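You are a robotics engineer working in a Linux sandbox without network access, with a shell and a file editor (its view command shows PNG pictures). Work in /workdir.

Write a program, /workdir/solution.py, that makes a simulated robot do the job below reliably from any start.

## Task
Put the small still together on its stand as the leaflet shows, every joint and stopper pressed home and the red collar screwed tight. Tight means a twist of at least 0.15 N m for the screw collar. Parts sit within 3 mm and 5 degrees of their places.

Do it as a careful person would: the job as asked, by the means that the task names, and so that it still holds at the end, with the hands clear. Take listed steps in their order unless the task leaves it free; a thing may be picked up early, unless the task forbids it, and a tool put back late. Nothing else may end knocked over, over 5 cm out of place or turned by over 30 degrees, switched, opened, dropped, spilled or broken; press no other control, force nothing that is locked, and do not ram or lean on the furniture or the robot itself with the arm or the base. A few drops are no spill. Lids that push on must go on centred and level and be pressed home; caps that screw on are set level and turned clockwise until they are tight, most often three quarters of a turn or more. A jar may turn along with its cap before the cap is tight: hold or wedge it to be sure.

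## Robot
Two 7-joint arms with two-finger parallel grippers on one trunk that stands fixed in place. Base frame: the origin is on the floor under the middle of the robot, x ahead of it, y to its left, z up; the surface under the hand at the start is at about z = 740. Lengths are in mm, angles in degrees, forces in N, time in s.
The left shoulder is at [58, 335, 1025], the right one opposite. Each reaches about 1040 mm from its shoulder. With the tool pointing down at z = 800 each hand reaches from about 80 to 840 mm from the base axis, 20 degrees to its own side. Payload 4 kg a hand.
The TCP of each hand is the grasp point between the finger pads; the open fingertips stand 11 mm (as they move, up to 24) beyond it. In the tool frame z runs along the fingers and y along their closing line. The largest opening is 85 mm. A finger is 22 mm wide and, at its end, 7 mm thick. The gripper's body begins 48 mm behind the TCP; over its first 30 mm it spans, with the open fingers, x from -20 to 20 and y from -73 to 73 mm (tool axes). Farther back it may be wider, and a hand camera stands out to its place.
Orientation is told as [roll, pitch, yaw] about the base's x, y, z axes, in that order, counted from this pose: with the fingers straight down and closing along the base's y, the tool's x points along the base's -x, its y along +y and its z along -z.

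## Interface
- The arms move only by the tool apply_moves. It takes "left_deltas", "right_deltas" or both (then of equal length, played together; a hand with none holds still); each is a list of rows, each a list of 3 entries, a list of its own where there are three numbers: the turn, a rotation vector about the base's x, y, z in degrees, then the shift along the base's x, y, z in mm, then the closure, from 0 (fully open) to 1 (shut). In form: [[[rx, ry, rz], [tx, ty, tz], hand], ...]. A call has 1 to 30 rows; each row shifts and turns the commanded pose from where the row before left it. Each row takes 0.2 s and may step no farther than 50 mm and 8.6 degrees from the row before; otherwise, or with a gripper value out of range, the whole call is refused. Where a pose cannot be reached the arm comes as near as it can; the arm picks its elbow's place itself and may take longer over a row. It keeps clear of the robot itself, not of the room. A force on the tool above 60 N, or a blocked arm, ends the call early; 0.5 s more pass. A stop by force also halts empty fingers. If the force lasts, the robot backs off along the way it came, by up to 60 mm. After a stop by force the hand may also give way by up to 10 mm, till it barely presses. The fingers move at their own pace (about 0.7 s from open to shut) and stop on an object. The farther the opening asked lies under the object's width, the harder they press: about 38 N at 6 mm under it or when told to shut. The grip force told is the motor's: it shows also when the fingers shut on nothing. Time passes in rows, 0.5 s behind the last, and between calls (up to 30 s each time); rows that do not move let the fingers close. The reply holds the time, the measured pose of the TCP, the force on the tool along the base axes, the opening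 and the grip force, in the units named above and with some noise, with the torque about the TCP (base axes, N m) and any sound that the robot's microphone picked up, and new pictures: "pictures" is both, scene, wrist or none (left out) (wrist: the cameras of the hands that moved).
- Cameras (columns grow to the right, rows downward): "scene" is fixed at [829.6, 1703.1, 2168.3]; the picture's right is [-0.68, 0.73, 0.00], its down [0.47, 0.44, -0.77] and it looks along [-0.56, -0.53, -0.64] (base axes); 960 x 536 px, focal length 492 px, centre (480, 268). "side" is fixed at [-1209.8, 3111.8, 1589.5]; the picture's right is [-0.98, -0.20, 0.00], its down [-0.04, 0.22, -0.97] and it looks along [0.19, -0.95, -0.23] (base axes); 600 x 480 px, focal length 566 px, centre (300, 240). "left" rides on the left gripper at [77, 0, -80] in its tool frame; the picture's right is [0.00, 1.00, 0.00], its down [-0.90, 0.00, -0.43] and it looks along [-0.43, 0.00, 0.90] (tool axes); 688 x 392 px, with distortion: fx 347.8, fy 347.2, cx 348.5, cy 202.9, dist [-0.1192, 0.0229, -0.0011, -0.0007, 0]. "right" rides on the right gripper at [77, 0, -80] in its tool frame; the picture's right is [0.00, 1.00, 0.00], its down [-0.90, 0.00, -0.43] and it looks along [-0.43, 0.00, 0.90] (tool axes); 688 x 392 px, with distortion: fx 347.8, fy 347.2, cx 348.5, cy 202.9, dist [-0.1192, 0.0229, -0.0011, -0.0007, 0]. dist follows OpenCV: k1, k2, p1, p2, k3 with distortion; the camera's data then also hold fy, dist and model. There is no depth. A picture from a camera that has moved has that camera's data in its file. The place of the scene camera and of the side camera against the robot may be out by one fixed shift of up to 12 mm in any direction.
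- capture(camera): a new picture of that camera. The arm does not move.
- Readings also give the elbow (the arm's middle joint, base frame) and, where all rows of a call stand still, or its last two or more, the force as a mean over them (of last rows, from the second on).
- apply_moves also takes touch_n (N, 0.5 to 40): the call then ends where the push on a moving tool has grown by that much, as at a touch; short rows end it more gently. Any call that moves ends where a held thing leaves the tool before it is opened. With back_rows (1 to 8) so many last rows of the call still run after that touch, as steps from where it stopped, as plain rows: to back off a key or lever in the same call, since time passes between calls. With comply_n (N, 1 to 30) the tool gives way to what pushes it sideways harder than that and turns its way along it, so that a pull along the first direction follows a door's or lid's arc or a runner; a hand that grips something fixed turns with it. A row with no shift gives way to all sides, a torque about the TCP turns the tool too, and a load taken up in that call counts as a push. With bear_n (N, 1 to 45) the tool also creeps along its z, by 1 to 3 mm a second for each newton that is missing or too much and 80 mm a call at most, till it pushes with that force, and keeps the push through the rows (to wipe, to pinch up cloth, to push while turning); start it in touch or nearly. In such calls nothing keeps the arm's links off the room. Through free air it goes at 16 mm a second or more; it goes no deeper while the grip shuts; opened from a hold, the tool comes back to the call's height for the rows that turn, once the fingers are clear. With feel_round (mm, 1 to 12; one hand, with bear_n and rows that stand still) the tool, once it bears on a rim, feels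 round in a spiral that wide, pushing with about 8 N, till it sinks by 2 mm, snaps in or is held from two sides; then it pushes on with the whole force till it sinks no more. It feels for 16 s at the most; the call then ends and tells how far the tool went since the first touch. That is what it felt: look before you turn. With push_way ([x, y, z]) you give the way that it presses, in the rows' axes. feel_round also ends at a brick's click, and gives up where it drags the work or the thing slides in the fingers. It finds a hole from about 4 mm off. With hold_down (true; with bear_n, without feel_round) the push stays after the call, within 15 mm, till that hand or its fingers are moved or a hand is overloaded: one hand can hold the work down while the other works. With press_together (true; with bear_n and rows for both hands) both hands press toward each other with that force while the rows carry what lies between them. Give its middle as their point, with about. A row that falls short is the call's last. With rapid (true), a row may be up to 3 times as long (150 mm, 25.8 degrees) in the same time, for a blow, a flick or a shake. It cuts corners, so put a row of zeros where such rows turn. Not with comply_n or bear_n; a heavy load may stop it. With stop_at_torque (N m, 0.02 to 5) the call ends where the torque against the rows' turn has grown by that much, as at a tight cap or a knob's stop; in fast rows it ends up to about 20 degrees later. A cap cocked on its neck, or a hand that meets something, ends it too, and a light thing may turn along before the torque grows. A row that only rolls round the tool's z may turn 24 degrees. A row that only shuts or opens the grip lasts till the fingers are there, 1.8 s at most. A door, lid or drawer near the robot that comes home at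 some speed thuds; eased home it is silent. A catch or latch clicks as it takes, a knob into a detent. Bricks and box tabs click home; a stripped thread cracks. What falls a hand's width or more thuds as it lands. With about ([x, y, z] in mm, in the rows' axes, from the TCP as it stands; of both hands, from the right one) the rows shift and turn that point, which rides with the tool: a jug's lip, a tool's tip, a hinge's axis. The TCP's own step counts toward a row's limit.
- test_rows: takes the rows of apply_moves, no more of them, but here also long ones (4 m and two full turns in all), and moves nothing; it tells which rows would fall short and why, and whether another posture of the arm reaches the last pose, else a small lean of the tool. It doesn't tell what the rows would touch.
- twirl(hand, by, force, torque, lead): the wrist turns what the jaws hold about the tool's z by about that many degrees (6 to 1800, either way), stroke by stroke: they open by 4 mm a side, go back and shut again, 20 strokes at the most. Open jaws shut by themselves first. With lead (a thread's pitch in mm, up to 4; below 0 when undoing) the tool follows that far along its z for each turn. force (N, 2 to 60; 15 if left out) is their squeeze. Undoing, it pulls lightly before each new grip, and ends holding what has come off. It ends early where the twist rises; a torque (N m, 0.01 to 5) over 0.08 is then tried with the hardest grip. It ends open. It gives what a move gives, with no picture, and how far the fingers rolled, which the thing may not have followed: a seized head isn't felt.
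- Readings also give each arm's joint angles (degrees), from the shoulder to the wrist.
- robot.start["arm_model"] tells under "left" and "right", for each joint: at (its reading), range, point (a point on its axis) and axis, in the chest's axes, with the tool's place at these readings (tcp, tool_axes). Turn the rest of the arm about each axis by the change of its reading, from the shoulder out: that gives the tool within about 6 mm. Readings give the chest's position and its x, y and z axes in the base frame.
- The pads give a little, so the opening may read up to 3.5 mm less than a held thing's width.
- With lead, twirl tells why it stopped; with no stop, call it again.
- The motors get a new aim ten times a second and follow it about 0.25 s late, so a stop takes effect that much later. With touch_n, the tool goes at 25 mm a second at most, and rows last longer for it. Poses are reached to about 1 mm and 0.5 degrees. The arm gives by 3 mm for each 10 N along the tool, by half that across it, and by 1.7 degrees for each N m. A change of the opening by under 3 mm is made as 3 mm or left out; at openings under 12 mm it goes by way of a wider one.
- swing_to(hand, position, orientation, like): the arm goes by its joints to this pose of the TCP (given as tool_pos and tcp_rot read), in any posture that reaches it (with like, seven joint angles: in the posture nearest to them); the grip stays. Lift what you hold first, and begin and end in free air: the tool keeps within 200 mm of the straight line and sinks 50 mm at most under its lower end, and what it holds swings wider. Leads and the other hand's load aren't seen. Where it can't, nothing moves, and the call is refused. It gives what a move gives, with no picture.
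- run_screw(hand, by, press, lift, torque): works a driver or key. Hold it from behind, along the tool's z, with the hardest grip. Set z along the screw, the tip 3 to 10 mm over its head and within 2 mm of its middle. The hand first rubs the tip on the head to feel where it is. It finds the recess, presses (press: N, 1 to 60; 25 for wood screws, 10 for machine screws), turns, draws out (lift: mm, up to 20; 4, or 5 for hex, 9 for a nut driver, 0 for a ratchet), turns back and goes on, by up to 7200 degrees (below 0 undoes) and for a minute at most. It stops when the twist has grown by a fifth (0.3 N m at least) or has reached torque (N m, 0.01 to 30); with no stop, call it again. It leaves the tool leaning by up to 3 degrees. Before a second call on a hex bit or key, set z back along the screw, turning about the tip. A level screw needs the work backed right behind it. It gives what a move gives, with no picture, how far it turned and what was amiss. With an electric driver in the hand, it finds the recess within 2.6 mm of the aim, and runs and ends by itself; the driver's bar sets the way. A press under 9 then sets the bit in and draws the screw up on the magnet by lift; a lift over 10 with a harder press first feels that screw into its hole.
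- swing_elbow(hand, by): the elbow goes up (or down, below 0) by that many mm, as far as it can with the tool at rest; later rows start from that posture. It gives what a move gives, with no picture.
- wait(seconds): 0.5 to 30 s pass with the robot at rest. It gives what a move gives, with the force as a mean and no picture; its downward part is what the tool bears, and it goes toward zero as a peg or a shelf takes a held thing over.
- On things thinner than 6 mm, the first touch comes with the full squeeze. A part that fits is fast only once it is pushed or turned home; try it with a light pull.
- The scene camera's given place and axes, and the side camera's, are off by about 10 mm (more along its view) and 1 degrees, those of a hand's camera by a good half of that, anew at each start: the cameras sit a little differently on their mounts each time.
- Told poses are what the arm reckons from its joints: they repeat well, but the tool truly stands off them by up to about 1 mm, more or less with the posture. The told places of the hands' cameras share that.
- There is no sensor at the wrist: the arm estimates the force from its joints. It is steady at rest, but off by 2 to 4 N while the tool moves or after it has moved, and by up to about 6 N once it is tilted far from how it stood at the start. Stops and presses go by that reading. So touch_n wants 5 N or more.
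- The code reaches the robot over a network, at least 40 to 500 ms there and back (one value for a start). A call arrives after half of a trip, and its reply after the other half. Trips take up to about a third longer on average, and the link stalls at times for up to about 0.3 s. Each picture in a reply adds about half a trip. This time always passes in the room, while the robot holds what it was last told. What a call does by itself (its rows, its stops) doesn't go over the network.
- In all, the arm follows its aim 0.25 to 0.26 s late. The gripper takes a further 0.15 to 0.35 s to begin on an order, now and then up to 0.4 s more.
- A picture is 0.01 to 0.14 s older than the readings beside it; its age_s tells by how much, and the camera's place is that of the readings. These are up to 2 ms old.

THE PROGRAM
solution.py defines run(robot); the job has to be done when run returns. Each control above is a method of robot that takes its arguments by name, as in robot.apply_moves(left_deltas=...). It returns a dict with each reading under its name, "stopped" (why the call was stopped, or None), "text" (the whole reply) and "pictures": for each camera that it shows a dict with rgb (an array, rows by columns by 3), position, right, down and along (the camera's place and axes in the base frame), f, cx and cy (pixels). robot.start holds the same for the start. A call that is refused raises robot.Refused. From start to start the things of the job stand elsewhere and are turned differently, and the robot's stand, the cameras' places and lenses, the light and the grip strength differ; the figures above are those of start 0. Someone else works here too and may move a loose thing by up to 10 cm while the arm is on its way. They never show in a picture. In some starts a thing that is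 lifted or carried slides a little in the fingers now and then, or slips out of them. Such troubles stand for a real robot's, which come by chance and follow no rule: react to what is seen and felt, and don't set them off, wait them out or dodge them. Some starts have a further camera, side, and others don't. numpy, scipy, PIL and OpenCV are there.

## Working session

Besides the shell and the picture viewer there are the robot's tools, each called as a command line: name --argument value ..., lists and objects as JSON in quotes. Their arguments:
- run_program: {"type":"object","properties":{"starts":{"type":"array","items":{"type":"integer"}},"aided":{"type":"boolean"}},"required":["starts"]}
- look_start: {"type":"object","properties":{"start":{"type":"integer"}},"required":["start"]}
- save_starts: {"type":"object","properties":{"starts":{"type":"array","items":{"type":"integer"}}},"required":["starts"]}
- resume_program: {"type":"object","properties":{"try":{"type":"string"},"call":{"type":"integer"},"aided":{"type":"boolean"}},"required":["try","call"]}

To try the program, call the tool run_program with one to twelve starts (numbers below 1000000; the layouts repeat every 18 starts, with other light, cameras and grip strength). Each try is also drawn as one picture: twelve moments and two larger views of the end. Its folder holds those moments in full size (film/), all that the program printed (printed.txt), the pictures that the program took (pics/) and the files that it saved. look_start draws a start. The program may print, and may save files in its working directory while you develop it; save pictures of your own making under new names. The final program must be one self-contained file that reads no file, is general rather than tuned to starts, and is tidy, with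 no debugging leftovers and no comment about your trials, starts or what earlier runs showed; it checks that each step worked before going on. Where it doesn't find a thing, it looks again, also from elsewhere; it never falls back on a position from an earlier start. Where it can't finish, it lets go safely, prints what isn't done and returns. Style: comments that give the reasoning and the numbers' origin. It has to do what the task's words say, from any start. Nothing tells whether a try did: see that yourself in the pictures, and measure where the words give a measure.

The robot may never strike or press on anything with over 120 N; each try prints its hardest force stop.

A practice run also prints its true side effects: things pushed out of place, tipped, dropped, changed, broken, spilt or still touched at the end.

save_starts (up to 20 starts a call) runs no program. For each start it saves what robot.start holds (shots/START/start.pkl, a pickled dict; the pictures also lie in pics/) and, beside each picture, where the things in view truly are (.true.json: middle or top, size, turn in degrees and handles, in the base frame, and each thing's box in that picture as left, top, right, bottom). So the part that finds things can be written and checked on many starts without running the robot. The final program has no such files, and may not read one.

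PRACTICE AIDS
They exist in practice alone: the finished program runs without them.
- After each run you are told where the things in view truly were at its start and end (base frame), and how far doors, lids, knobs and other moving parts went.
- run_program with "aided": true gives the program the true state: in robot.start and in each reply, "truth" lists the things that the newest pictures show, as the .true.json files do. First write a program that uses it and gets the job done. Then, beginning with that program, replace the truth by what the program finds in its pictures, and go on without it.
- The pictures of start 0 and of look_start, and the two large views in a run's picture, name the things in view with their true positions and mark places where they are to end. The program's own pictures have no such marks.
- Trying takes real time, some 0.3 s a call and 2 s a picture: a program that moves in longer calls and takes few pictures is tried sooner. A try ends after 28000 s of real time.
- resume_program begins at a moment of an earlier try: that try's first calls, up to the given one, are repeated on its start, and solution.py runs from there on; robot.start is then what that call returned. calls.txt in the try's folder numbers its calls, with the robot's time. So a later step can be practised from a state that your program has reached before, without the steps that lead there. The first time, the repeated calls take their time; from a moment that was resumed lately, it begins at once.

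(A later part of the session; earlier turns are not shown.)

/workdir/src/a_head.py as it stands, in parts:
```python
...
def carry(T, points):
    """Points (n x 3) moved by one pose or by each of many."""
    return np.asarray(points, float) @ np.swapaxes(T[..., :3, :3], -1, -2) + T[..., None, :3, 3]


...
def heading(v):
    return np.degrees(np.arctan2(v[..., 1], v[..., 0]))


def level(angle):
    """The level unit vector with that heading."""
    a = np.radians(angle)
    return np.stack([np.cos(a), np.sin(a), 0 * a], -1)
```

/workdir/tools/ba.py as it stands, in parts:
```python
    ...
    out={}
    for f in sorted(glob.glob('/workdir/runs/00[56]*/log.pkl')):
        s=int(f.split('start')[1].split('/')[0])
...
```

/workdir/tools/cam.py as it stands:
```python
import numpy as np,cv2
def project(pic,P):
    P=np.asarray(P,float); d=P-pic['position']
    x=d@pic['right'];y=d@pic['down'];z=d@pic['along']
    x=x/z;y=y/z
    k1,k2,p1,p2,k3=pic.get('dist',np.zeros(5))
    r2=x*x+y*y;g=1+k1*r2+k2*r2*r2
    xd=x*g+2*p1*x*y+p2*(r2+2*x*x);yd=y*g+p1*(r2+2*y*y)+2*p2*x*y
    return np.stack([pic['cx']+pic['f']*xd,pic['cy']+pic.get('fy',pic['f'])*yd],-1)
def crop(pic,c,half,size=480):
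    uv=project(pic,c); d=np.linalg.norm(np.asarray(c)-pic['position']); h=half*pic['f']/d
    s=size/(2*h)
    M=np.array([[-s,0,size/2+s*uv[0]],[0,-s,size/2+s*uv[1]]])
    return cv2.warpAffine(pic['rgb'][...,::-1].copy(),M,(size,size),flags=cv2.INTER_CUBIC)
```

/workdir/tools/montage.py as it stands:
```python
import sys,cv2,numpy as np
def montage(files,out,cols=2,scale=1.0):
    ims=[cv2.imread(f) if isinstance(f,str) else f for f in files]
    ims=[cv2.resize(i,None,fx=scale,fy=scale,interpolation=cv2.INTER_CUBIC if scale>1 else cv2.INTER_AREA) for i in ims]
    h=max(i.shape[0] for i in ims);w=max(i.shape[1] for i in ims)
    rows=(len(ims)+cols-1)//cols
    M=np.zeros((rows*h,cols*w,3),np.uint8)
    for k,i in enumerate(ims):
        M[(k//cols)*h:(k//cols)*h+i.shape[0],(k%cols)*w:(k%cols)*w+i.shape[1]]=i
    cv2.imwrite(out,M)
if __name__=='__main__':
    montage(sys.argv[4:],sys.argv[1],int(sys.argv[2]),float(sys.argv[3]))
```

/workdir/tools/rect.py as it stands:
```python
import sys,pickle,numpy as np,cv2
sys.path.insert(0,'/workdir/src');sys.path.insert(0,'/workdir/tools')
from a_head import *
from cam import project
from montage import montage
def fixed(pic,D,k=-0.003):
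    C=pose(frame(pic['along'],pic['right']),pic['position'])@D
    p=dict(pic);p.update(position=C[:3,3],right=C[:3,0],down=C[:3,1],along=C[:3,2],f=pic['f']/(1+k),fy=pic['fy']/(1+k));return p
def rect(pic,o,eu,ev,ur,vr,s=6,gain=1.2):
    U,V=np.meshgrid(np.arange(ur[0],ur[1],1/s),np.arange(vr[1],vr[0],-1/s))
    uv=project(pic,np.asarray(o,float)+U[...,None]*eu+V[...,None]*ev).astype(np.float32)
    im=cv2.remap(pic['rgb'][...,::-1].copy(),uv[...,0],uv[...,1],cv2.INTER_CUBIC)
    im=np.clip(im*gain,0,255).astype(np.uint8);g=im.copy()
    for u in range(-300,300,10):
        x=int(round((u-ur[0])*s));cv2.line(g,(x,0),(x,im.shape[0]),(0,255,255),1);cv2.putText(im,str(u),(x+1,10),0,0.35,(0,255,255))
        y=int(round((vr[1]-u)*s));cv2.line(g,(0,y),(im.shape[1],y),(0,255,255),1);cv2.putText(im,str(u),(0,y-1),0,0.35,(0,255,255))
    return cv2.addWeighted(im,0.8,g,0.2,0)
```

View /workdir/tmp/m1.png

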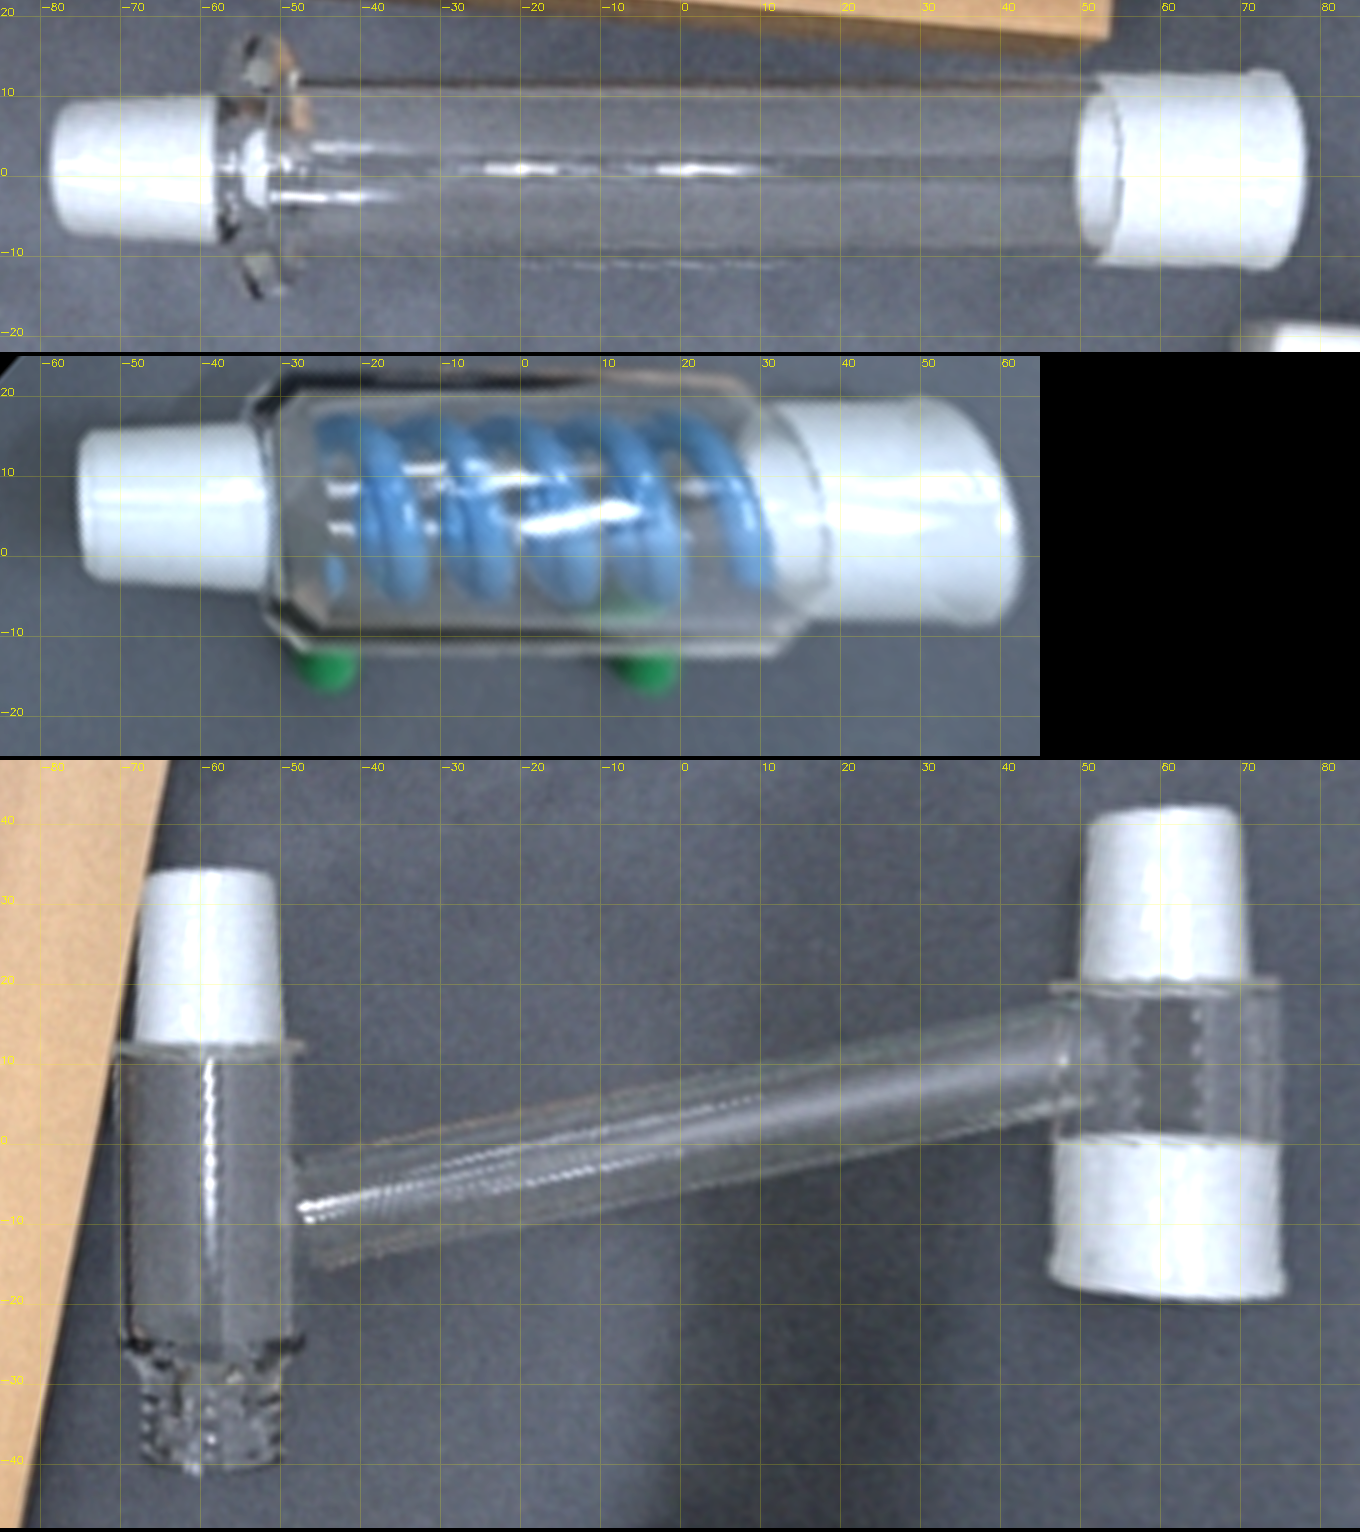

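```bash
cd /workdir; cat >> tools/rect.py <<'EOF'
def row(ims):
    H=max(i.shape[0] for i in ims);return np.hstack([np.pad(i,((0,H-i.shape[0]),(0,4),(0,0))) for i in ims])
def col(ims):
    W=max(i.shape[1] for i in ims);return np.vstack([np.pad(i,((0,4),(0,W-i.shape[1]),(0,0))) for i in ims])
EOF
python3 - <<'EOF'
import sys;sys.path.insert(0,'/workdir/tools')
from rect import *
log,T=pickle.load(open('/workdir/runs/004_start0/log.pkl','rb'))
T['joint stopper']['yaw']=154
D=pickle.load(open('/workdir/tmp/cal.pkl','rb'))[0][0]
P=lambda i:fixed(log[i]['pic'],D[int(log[i]['side']=='right')])
def lying(n,i,ur,vr,s,z=None,dy=0):
    c=np.array(T[n]['centre']);c[2]=z or c[2];a=T[n]['yaw']+dy
    return rect(P(i),c,level(a),level(a+90),ur,vr,s)
def upright(n,i,ur,vr,s,a=None):
    c=np.array(T[n]['centre']);c[2]=740;p=P(i);a=heading(c-p['position'])-90 if a is None else a
    return rect(p,c,level(a),Z,ur,vr,s)
r1=row([lying('drying tube',49,(-45,45),(-20,20),8,None,0),lying('vent plug',32,(-20,20),(-20,20),8),lying('joint stopper',35,(-22,22),(-20,20),8)])
r2=row([upright('vent adaptor',28,(-45,45),(-10,85),5,8),upright('boiling flask',9,(-28,28),(-15,100),5),upright('graduated receiver',39,(-22,22),(-15,85),5),upright('stem thermometer',57,(-15,15),(10,120),5),upright('screw collar',54,(-18,18),(10,65),5)])
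r3=row([rect(P(23),[560,50,764],-Y,X,(-150,150),(-65,65),4.5)])
cv2.imwrite('/workdir/tmp/m2.png',col([r1,r2,r3]))
EOF
```

```text
(no output)
```

View /workdir/tmp/m2.png

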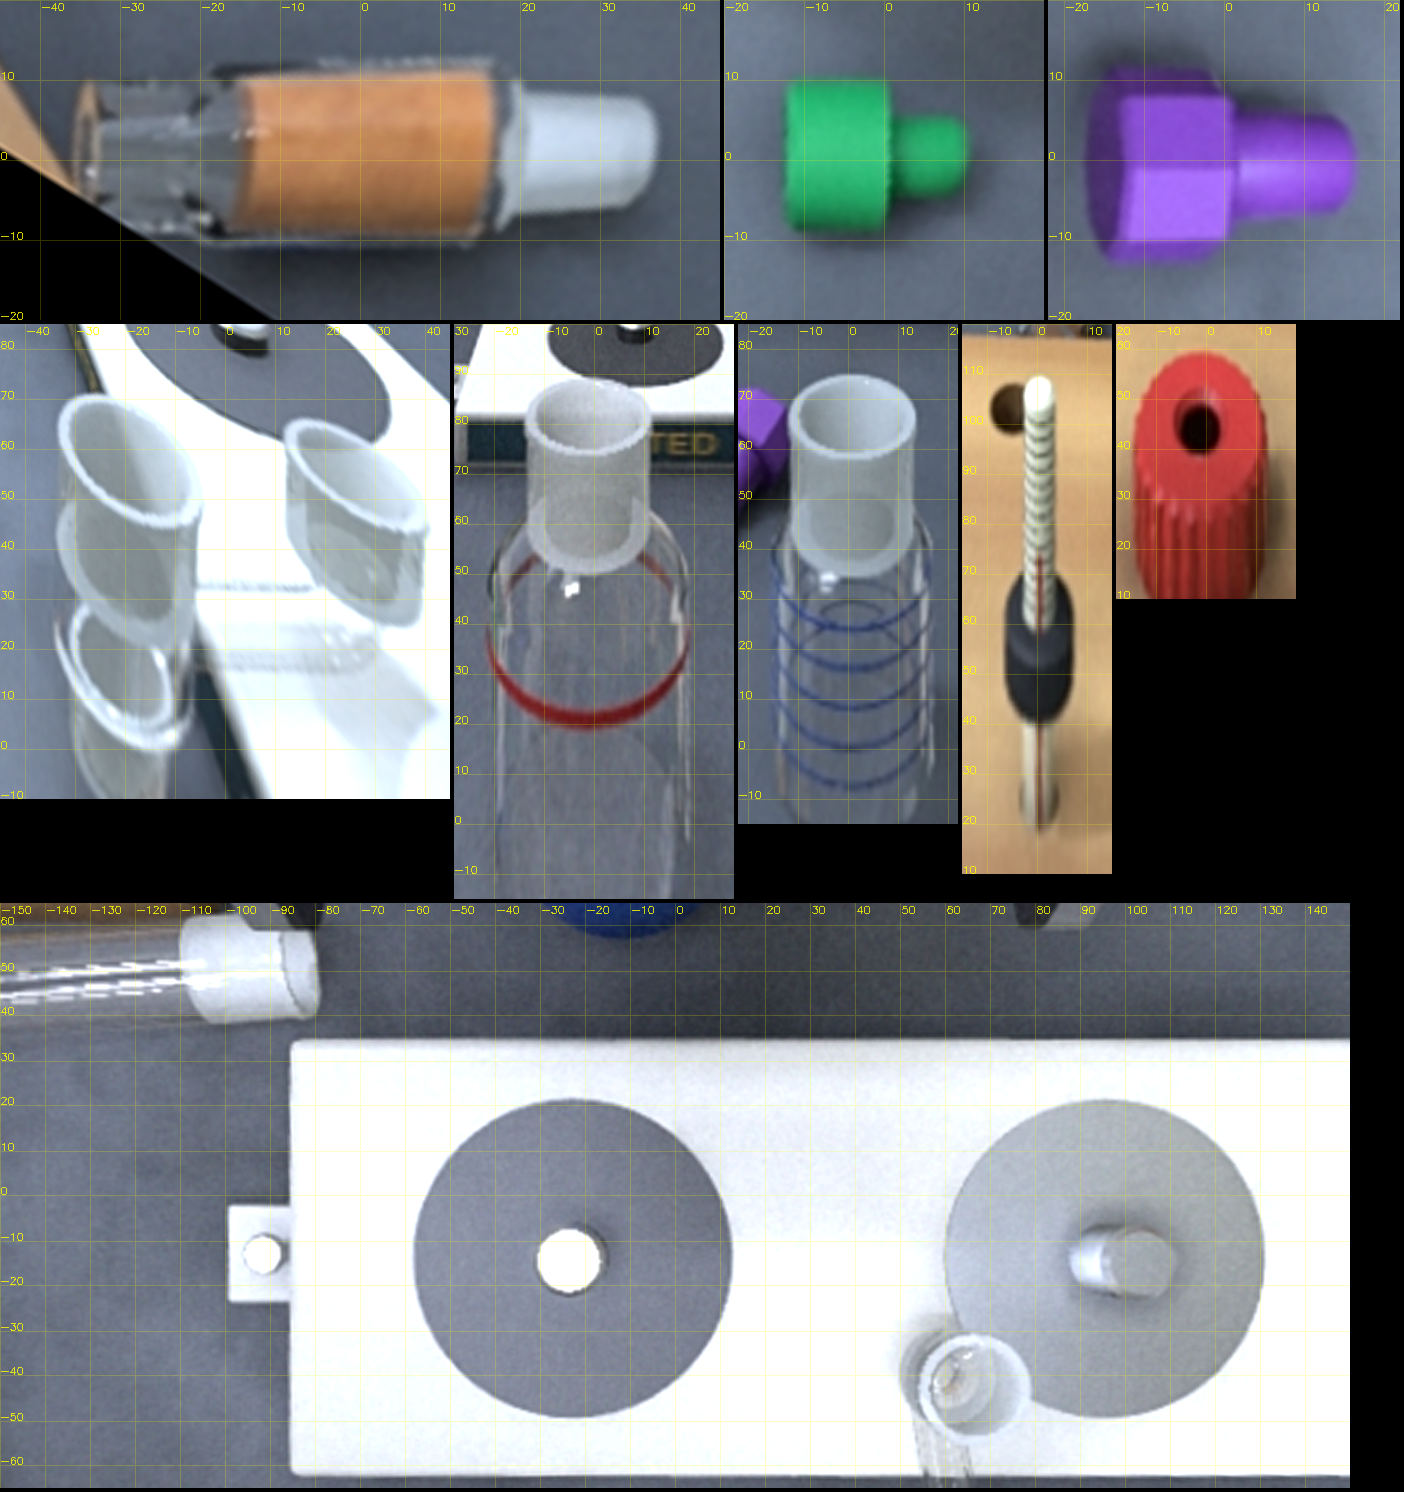

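```bash
cd /workdir; python3 - <<'EOF'
import sys,glob;sys.path.insert(0,'/workdir/tools')
from rect import *
cal=pickle.load(open('/workdir/tmp/cal.pkl','rb'))
ims=[]
for s,idx in ((1,(2,-3,-2)),(9,(2,-3,-2))):
    log,T=pickle.load(open(glob.glob(f'runs/006_start{s}/log.pkl')[0],'rb'))
    r=[]
    for i in idx:
        l=log[i];p=fixed(l['pic'],cal[s][0][int(l['side']=='right')])
        im=np.clip(p['rgb'][230:392,:,::-1]*1.8,0,255).astype(np.uint8)
        g=l['gap']/2;zt=11+{85:0,51:9,17:13}[int(round(l['gap']/17)*17)]
        x0=int(project(p,carry(l['T'],[[0,g,0]]))[0,0])-70
        im=cv2.resize(im[:,x0:x0+170],None,fx=3,fy=3,interpolation=cv2.INTER_CUBIC)
        for P in ([11,g,zt],[-11,g,zt],[11,g+7,zt],[11,g,zt-37.5],[-11,g,zt-37.5],[11,g+7,zt-37.5]):
            uv=project(p,carry(l['T'],[P]))[0];cv2.circle(im,(int((uv[0]-x0+.5)*3),int((uv[1]-230+.5)*3)),3,(0,0,255),-1)
        cv2.putText(im,str(l['gap']),(5,15),0,0.5,(0,255,255))
        r.append(im)
    ims.append(row(r))
cv2.imwrite('tmp/m1.png',col(ims))
# colours
from collections import defaultdict
S=defaultdict(list)
for f in sorted(glob.glob('runs/00[56]*/log.pkl')):
    s=int(f.split('start')[1].split('/')[0]);log,T=pickle.load(open(f,'rb'))
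    for l in log:
        if l['tag']!='survey': continue
        p=fixed(l['pic'],cal[s][0][int(l['side']=='right')]);im=p['rgb'].astype(float)
        sm=im[::4,::4].reshape(-1,3);lum=sm.mean(1);med=np.median(im[60:250,200:490].reshape(-1,3),0)
        S['table raw'].append([*med])
        def add(n,P):
            uv=project(p,P);u,v=np.round(uv).astype(int)
            if 5<u<683 and 5<v<250 and np.linalg.norm(np.array(P)[:2]-p['position'][:2])<170:
                c=im[v-1:v+2,u-1:u+2].reshape(-1,3).mean(0)/med;S[n].append([*(c/c.sum()),c.mean()])
        for n,o in (('cooling block',[21,0,19]),('lagging sleeve',[18,0,32]),('cork mat',[20,0,4]),('copper gauze roll',[0,0,30]),('screw collar',[8,0,10]),('vent plug',[0,0,3]),('joint stopper',[0,0,3]),('drying tube',[0,0,3]),('coil condenser',[0,0,6]),('wide glassware rack',[0,0,13]),('heating block',[25,0,20]),('sealing bush',[5,0,7])):
            if n in T: add(n,np.array(T[n]['centre'])+o)
for n,v in S.items():
    v=np.array(v);print(n,len(v),*[np.percentile(v,q,0).round(2) for q in (5,50,95)])
EOF
```

```text
table raw 168 [79.05 81.7  83.7 ] [106. 108. 114.] [179.3 175.3 175. ]
heating block 15 [0.33 0.33 0.3  1.46] [0.34 0.34 0.32 2.06] [0.35 0.34 0.34 2.34]
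cooling block 16 [0.17 0.29 0.43 1.12] [0.23 0.3  0.48 1.49] [0.26 0.31 0.54 1.73]
copper gauze roll 17 [0.36 0.32 0.2  1.2 ] [0.42 0.33 0.25 1.63] [0.48 0.35 0.29 2.11]
lagging sleeve 13 [0.43 0.38 0.13 1.37] [0.45 0.38 0.15 1.46] [0.49 0.4  0.19 1.63]
vent plug 18 [0.17 0.48 0.3  0.77] [0.18 0.52 0.3  0.89] [0.2  0.53 0.32 1.07]
sealing bush 20 [0.34 0.32 0.29 1.25] [0.35 0.33 0.31 1.89] [0.38 0.34 0.34 2.44]
screw collar 18 [0.47 0.19 0.19 0.98] [0.53 0.23 0.24 1.35] [0.62 0.27 0.26 1.76]
drying tube 14 [0.41 0.32 0.18 1.39] [0.48 0.32 0.2  1.59] [0.5  0.33 0.26 1.85]
cork mat 15 [0.45 0.33 0.21 1.26] [0.45 0.33 0.21 1.37] [0.46 0.33 0.22 1.5 ]
coil condenser 17 [0.25 0.33 0.33 0.95] [0.31 0.34 0.36 1.05] [0.33 0.34 0.4  1.67]
joint stopper 15 [0.35 0.19 0.42 0.99] [0.36 0.2  0.44 1.17] [0.37 0.23 0.46 1.35]
wide glassware rack 14 [0.4  0.33 0.23 1.28] [0.42 0.33 0.25 1.46] [0.44 0.34 0.27 1.94]
```

View /workdir/tmp/m1.png

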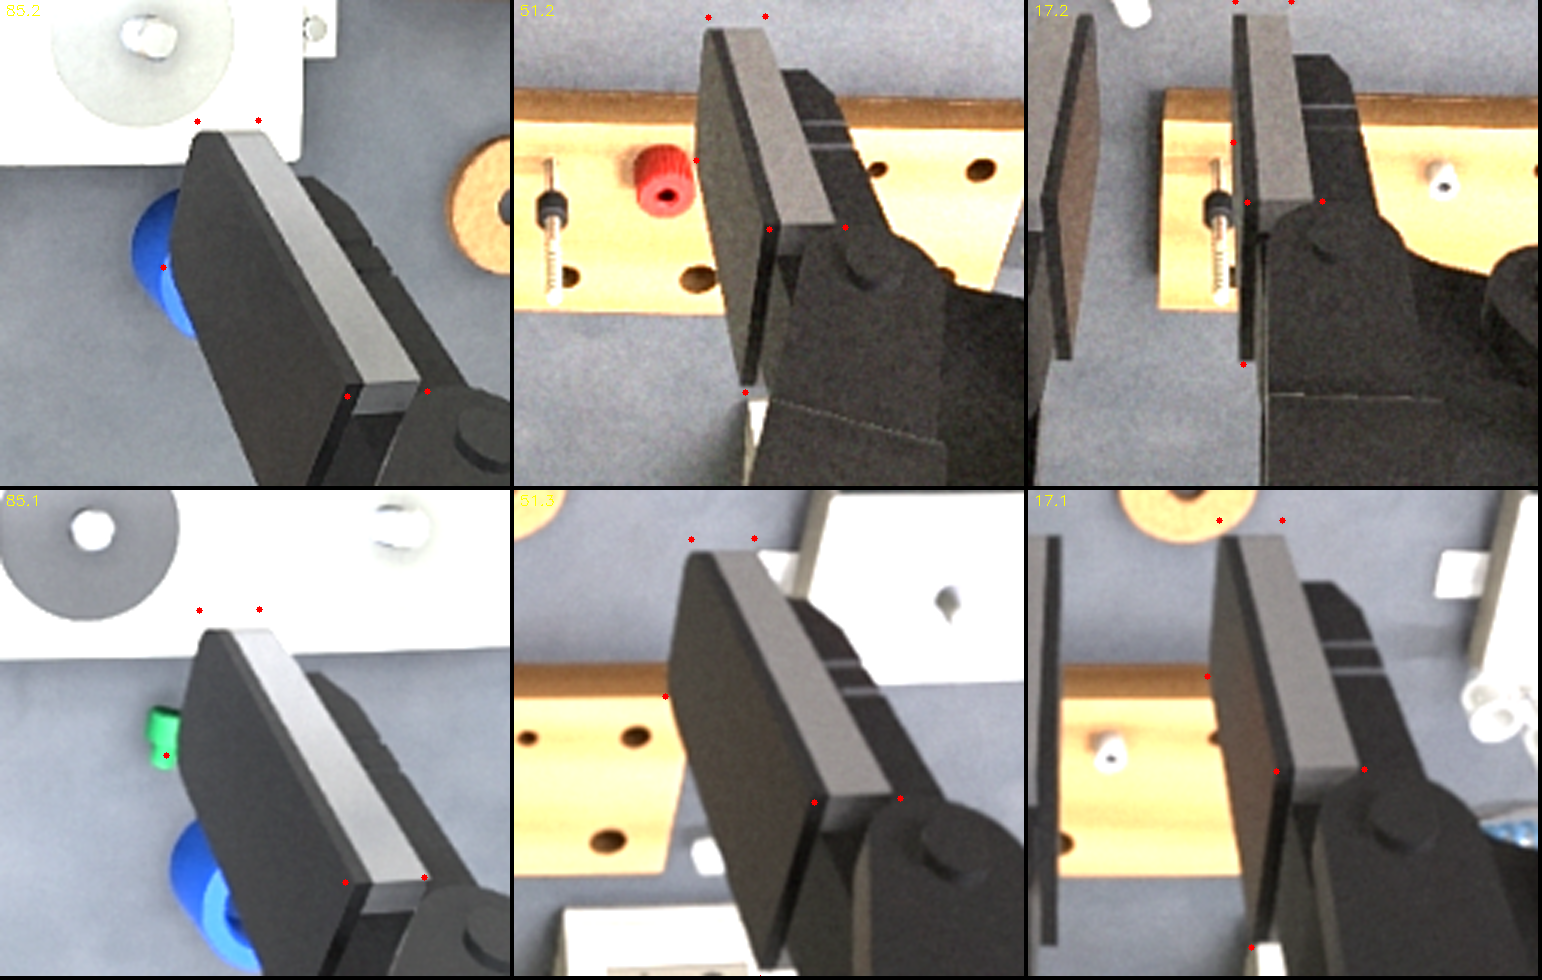

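```bash
cd /workdir && ls && ls src tools runs tmp && cat src/a_head.py src/b_kin.py
```

```text
pics
runs
shots
solution.py
src
start0
tmp
tools
runs:
002_start0
003_start0
004_start0
005_start0
005_start5
006_start1
006_start10
006_start11
006_start12
006_start13
006_start2
006_start3
006_start4
006_start6
006_start7
006_start8
006_start9

src:
a_head.py
b_kin.py

tmp:
cal.pkl
k.py
m.png
m1.png
m2.png
m3.png

tools:
ba.py
base.py
cam.py
kin0.py
montage.py
rect.py
"""Builds the small still of the leaflet on its stand.

Lengths are in mm, forces in N, angles in degrees. A pose is a 4 x 4 matrix in the base frame.
"""
import itertools
import math
from dataclasses import dataclass, field

import cv2
import numpy as np
from scipy import ndimage
from scipy.spatial.transform import Rotation

X, Y, Z = np.eye(3)
SIDES = ("left", "right")


# ---------------------------------------------------------------- poses

def unit(v):
    v = np.asarray(v, float)
    return v / np.maximum(np.linalg.norm(v, axis=-1, keepdims=True), 1e-12)


def turn(rotvec):
    """Rotation matrices of rotation vectors."""
    v = np.asarray(rotvec, float)
    return Rotation.from_rotvec(v.reshape(-1, 3), degrees=True).as_matrix().reshape(v.shape + (3,))


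def turn_of(R):
    """Rotation vectors of rotation matrices."""
    R = np.asarray(R, float)
    return Rotation.from_matrix(R.reshape(-1, 3, 3)).as_rotvec(degrees=True).reshape(R.shape[:-1])


def pose(R=np.eye(3), p=(0.0, 0.0, 0.0)):
    R, p = np.asarray(R, float), np.asarray(p, float)
    T = np.zeros(np.broadcast_shapes(R.shape[:-2], p.shape[:-1]) + (4, 4))
    T[..., :3, :3], T[..., :3, 3], T[..., 3, 3] = R, p, 1.0
    return T


def spin(angle, axis=Z):
    return pose(turn(np.multiply.outer(angle, axis)))


def shifted(T, by):
    return pose(p=by) @ T


def inverse(T):
    R = np.swapaxes(T[..., :3, :3], -1, -2)
    return pose(R, -np.einsum("...ij,...j->...i", R, T[..., :3, 3]))


def carry(T, points):
    """Points (n x 3) moved by one pose or by each of many."""
    return np.asarray(points, float) @ np.swapaxes(T[..., :3, :3], -1, -2) + T[..., None, :3, 3]


def frame(z, x):
    """The rotation whose z is along z and whose x is as near to x as can be."""
    z = unit(z)
    y = unit(np.cross(z, x))
    return np.stack(np.broadcast_arrays(np.cross(y, z), y, z), -1)


def angle_between(a, b):
    return np.degrees(np.arccos(np.clip(np.sum(unit(a) * unit(b), -1), -1, 1)))


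def wrap(angle):
    return (np.asarray(angle) + 180.0) % 360.0 - 180.0


def heading(v):
    return np.degrees(np.arctan2(v[..., 1], v[..., 0]))


def level(angle):
    """The level unit vector with that heading."""
    a = np.radians(angle)
    return np.stack([np.cos(a), np.sin(a), 0 * a], -1)


# ---------------------------------------------------------------- arm kinematics

TOOL_DOWN = np.diag([-1.0, 1.0, -1.0])  # the tool's axes where roll, pitch and yaw read zero


def told_pose(reply, side):
    R = Rotation.from_euler("xyz", reply[side + "_tcp_rot"], degrees=True).as_matrix()
    return pose(R @ TOOL_DOWN, reply[side + "_tool_pos"])


def axis_turn(axis, angle):
    K = np.cross(np.eye(3), axis)
    a = np.radians(angle)[..., None, None]
    return np.eye(3) + np.sin(a) * K + (1 - np.cos(a)) * (K @ K)


class Kinematics:
    """One arm as robot.start tells it, turned back to where all joints read zero (straight up)."""

    def __init__(self, start, side):
        model = start["arm_model"][side]
        self.low, self.high = np.array(model["range"], float).T
        T = pose(np.array(start["chest axes"]).T, start["chest position"])
        self.points, self.axes = np.zeros((7, 3)), np.zeros((7, 3))
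        for j, (point, axis, at) in enumerate(zip(model["point"], unit(model["axis"]), model["at"])):
            self.points[j], self.axes[j] = carry(T, [point])[0], T[:3, :3] @ axis
            R = turn(-at * axis)
            T = T @ pose(R, point - R @ point)
        self.tool = T @ pose(frame(model["tool_axes"][2], model["tool_axes"][0]), model["tcp"])
        self.shoulder = np.append(self.points[0, :2], self.points[1, 2])
        self.upper, self.fore, self.wrist = np.diff([*self.points[[1, 3, 5], 2], self.tool[2, 3]])
        self.signs = np.sign(self.axes.sum(1))

    def forward(self, q):
        """Tool poses, and a point on and the direction of every joint's axis."""
        R, t, points, axes = np.eye(3), np.zeros(q.shape[:-1] + (3,)), [], []
        for j in range(7):
            points.append(t + R @ self.points[j])
            R = R @ axis_turn(self.axes[j], q[..., j])
            t = points[-1] - R @ self.points[j]
            axes.append(R @ self.axes[j])
        return pose(R, t) @ self.tool, np.stack(points, -2), np.stack(axes, -2)

    def follow(self, q, T, rounds=4):
        """Joint angles near q that reach T (damped Newton steps), and whether they do."""
        for i in range(rounds + 1):
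            now, points, axes = self.forward(q)
            # Turns count at a lever of 300 mm, about the hand's length.
            miss = np.concatenate([T[..., :3, 3] - now[..., :3, 3],
                                   300 * np.radians(turn_of(T[..., :3, :3] @ np.swapaxes(now[..., :3, :3], -1, -2)))], -1)
            if i == rounds:
                return q, (np.linalg.norm(miss, axis=-1) < 1.0) & (self.slack(q) > 0)
            J = np.concatenate([np.cross(axes, now[..., None, :3, 3] - points), 300 * axes], -1)
            step = J @ np.linalg.solve(np.swapaxes(J, -1, -2) @ J + 16 * np.eye(6), miss[..., None])
            q = q + np.degrees(step[..., 0])

    def slack(self, q):
        """How far the nearest joint is from its end; a nearly straight elbow counts as an end."""
        return np.minimum(np.minimum(q - self.low, self.high - q).min(-1), q[..., 3] - 10)

    def postures(self, T, swivel, flip):
        """Closed-form joint angles with the elbow turned by swivel from its highest place and the wrist
        bent to the side flip (+1 or -1). Offsets of up to 12 mm in the arm are left to follow()."""
        to_wrist = T[..., :3, 3] - self.wrist * T[..., :3, 2] - self.shoulder
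        d = np.linalg.norm(to_wrist, axis=-1, keepdims=True)
        u = to_wrist / d
        along = (self.upper ** 2 - self.fore ** 2 + d ** 2) / (2 * d)
        out = np.sqrt(np.maximum(self.upper ** 2 - along ** 2, 1.0))
        up = unit(Z - u * u[..., 2:])
        s = np.radians(swivel)[..., None]
        elbow = along * u + out * (np.cos(s) * up + np.sin(s) * np.cross(u, up))
        R3 = frame(elbow, to_wrist - elbow)
        bend = angle_between(elbow, to_wrist - elbow)
        R7 = np.swapaxes(R3 @ axis_turn(Y, bend), -1, -2) @ T[..., :3, :3] @ self.tool[:3, :3].T

        def zyz(R, side):
            return [np.degrees(np.arctan2(side * R[..., 1, 2], side * R[..., 0, 2])),
                    side * np.degrees(np.arccos(np.clip(R[..., 2, 2], -1, 1))),
                    np.degrees(np.arctan2(side * R[..., 2, 1], -side * R[..., 2, 0]))]
        q = np.stack(np.broadcast_arrays(*zyz(R3, 1), bend, *zyz(R7, flip)), -1) * self.signs
        return q, (d[..., 0] < self.upper + self.fore) & (self.slack(q) > 0)
```

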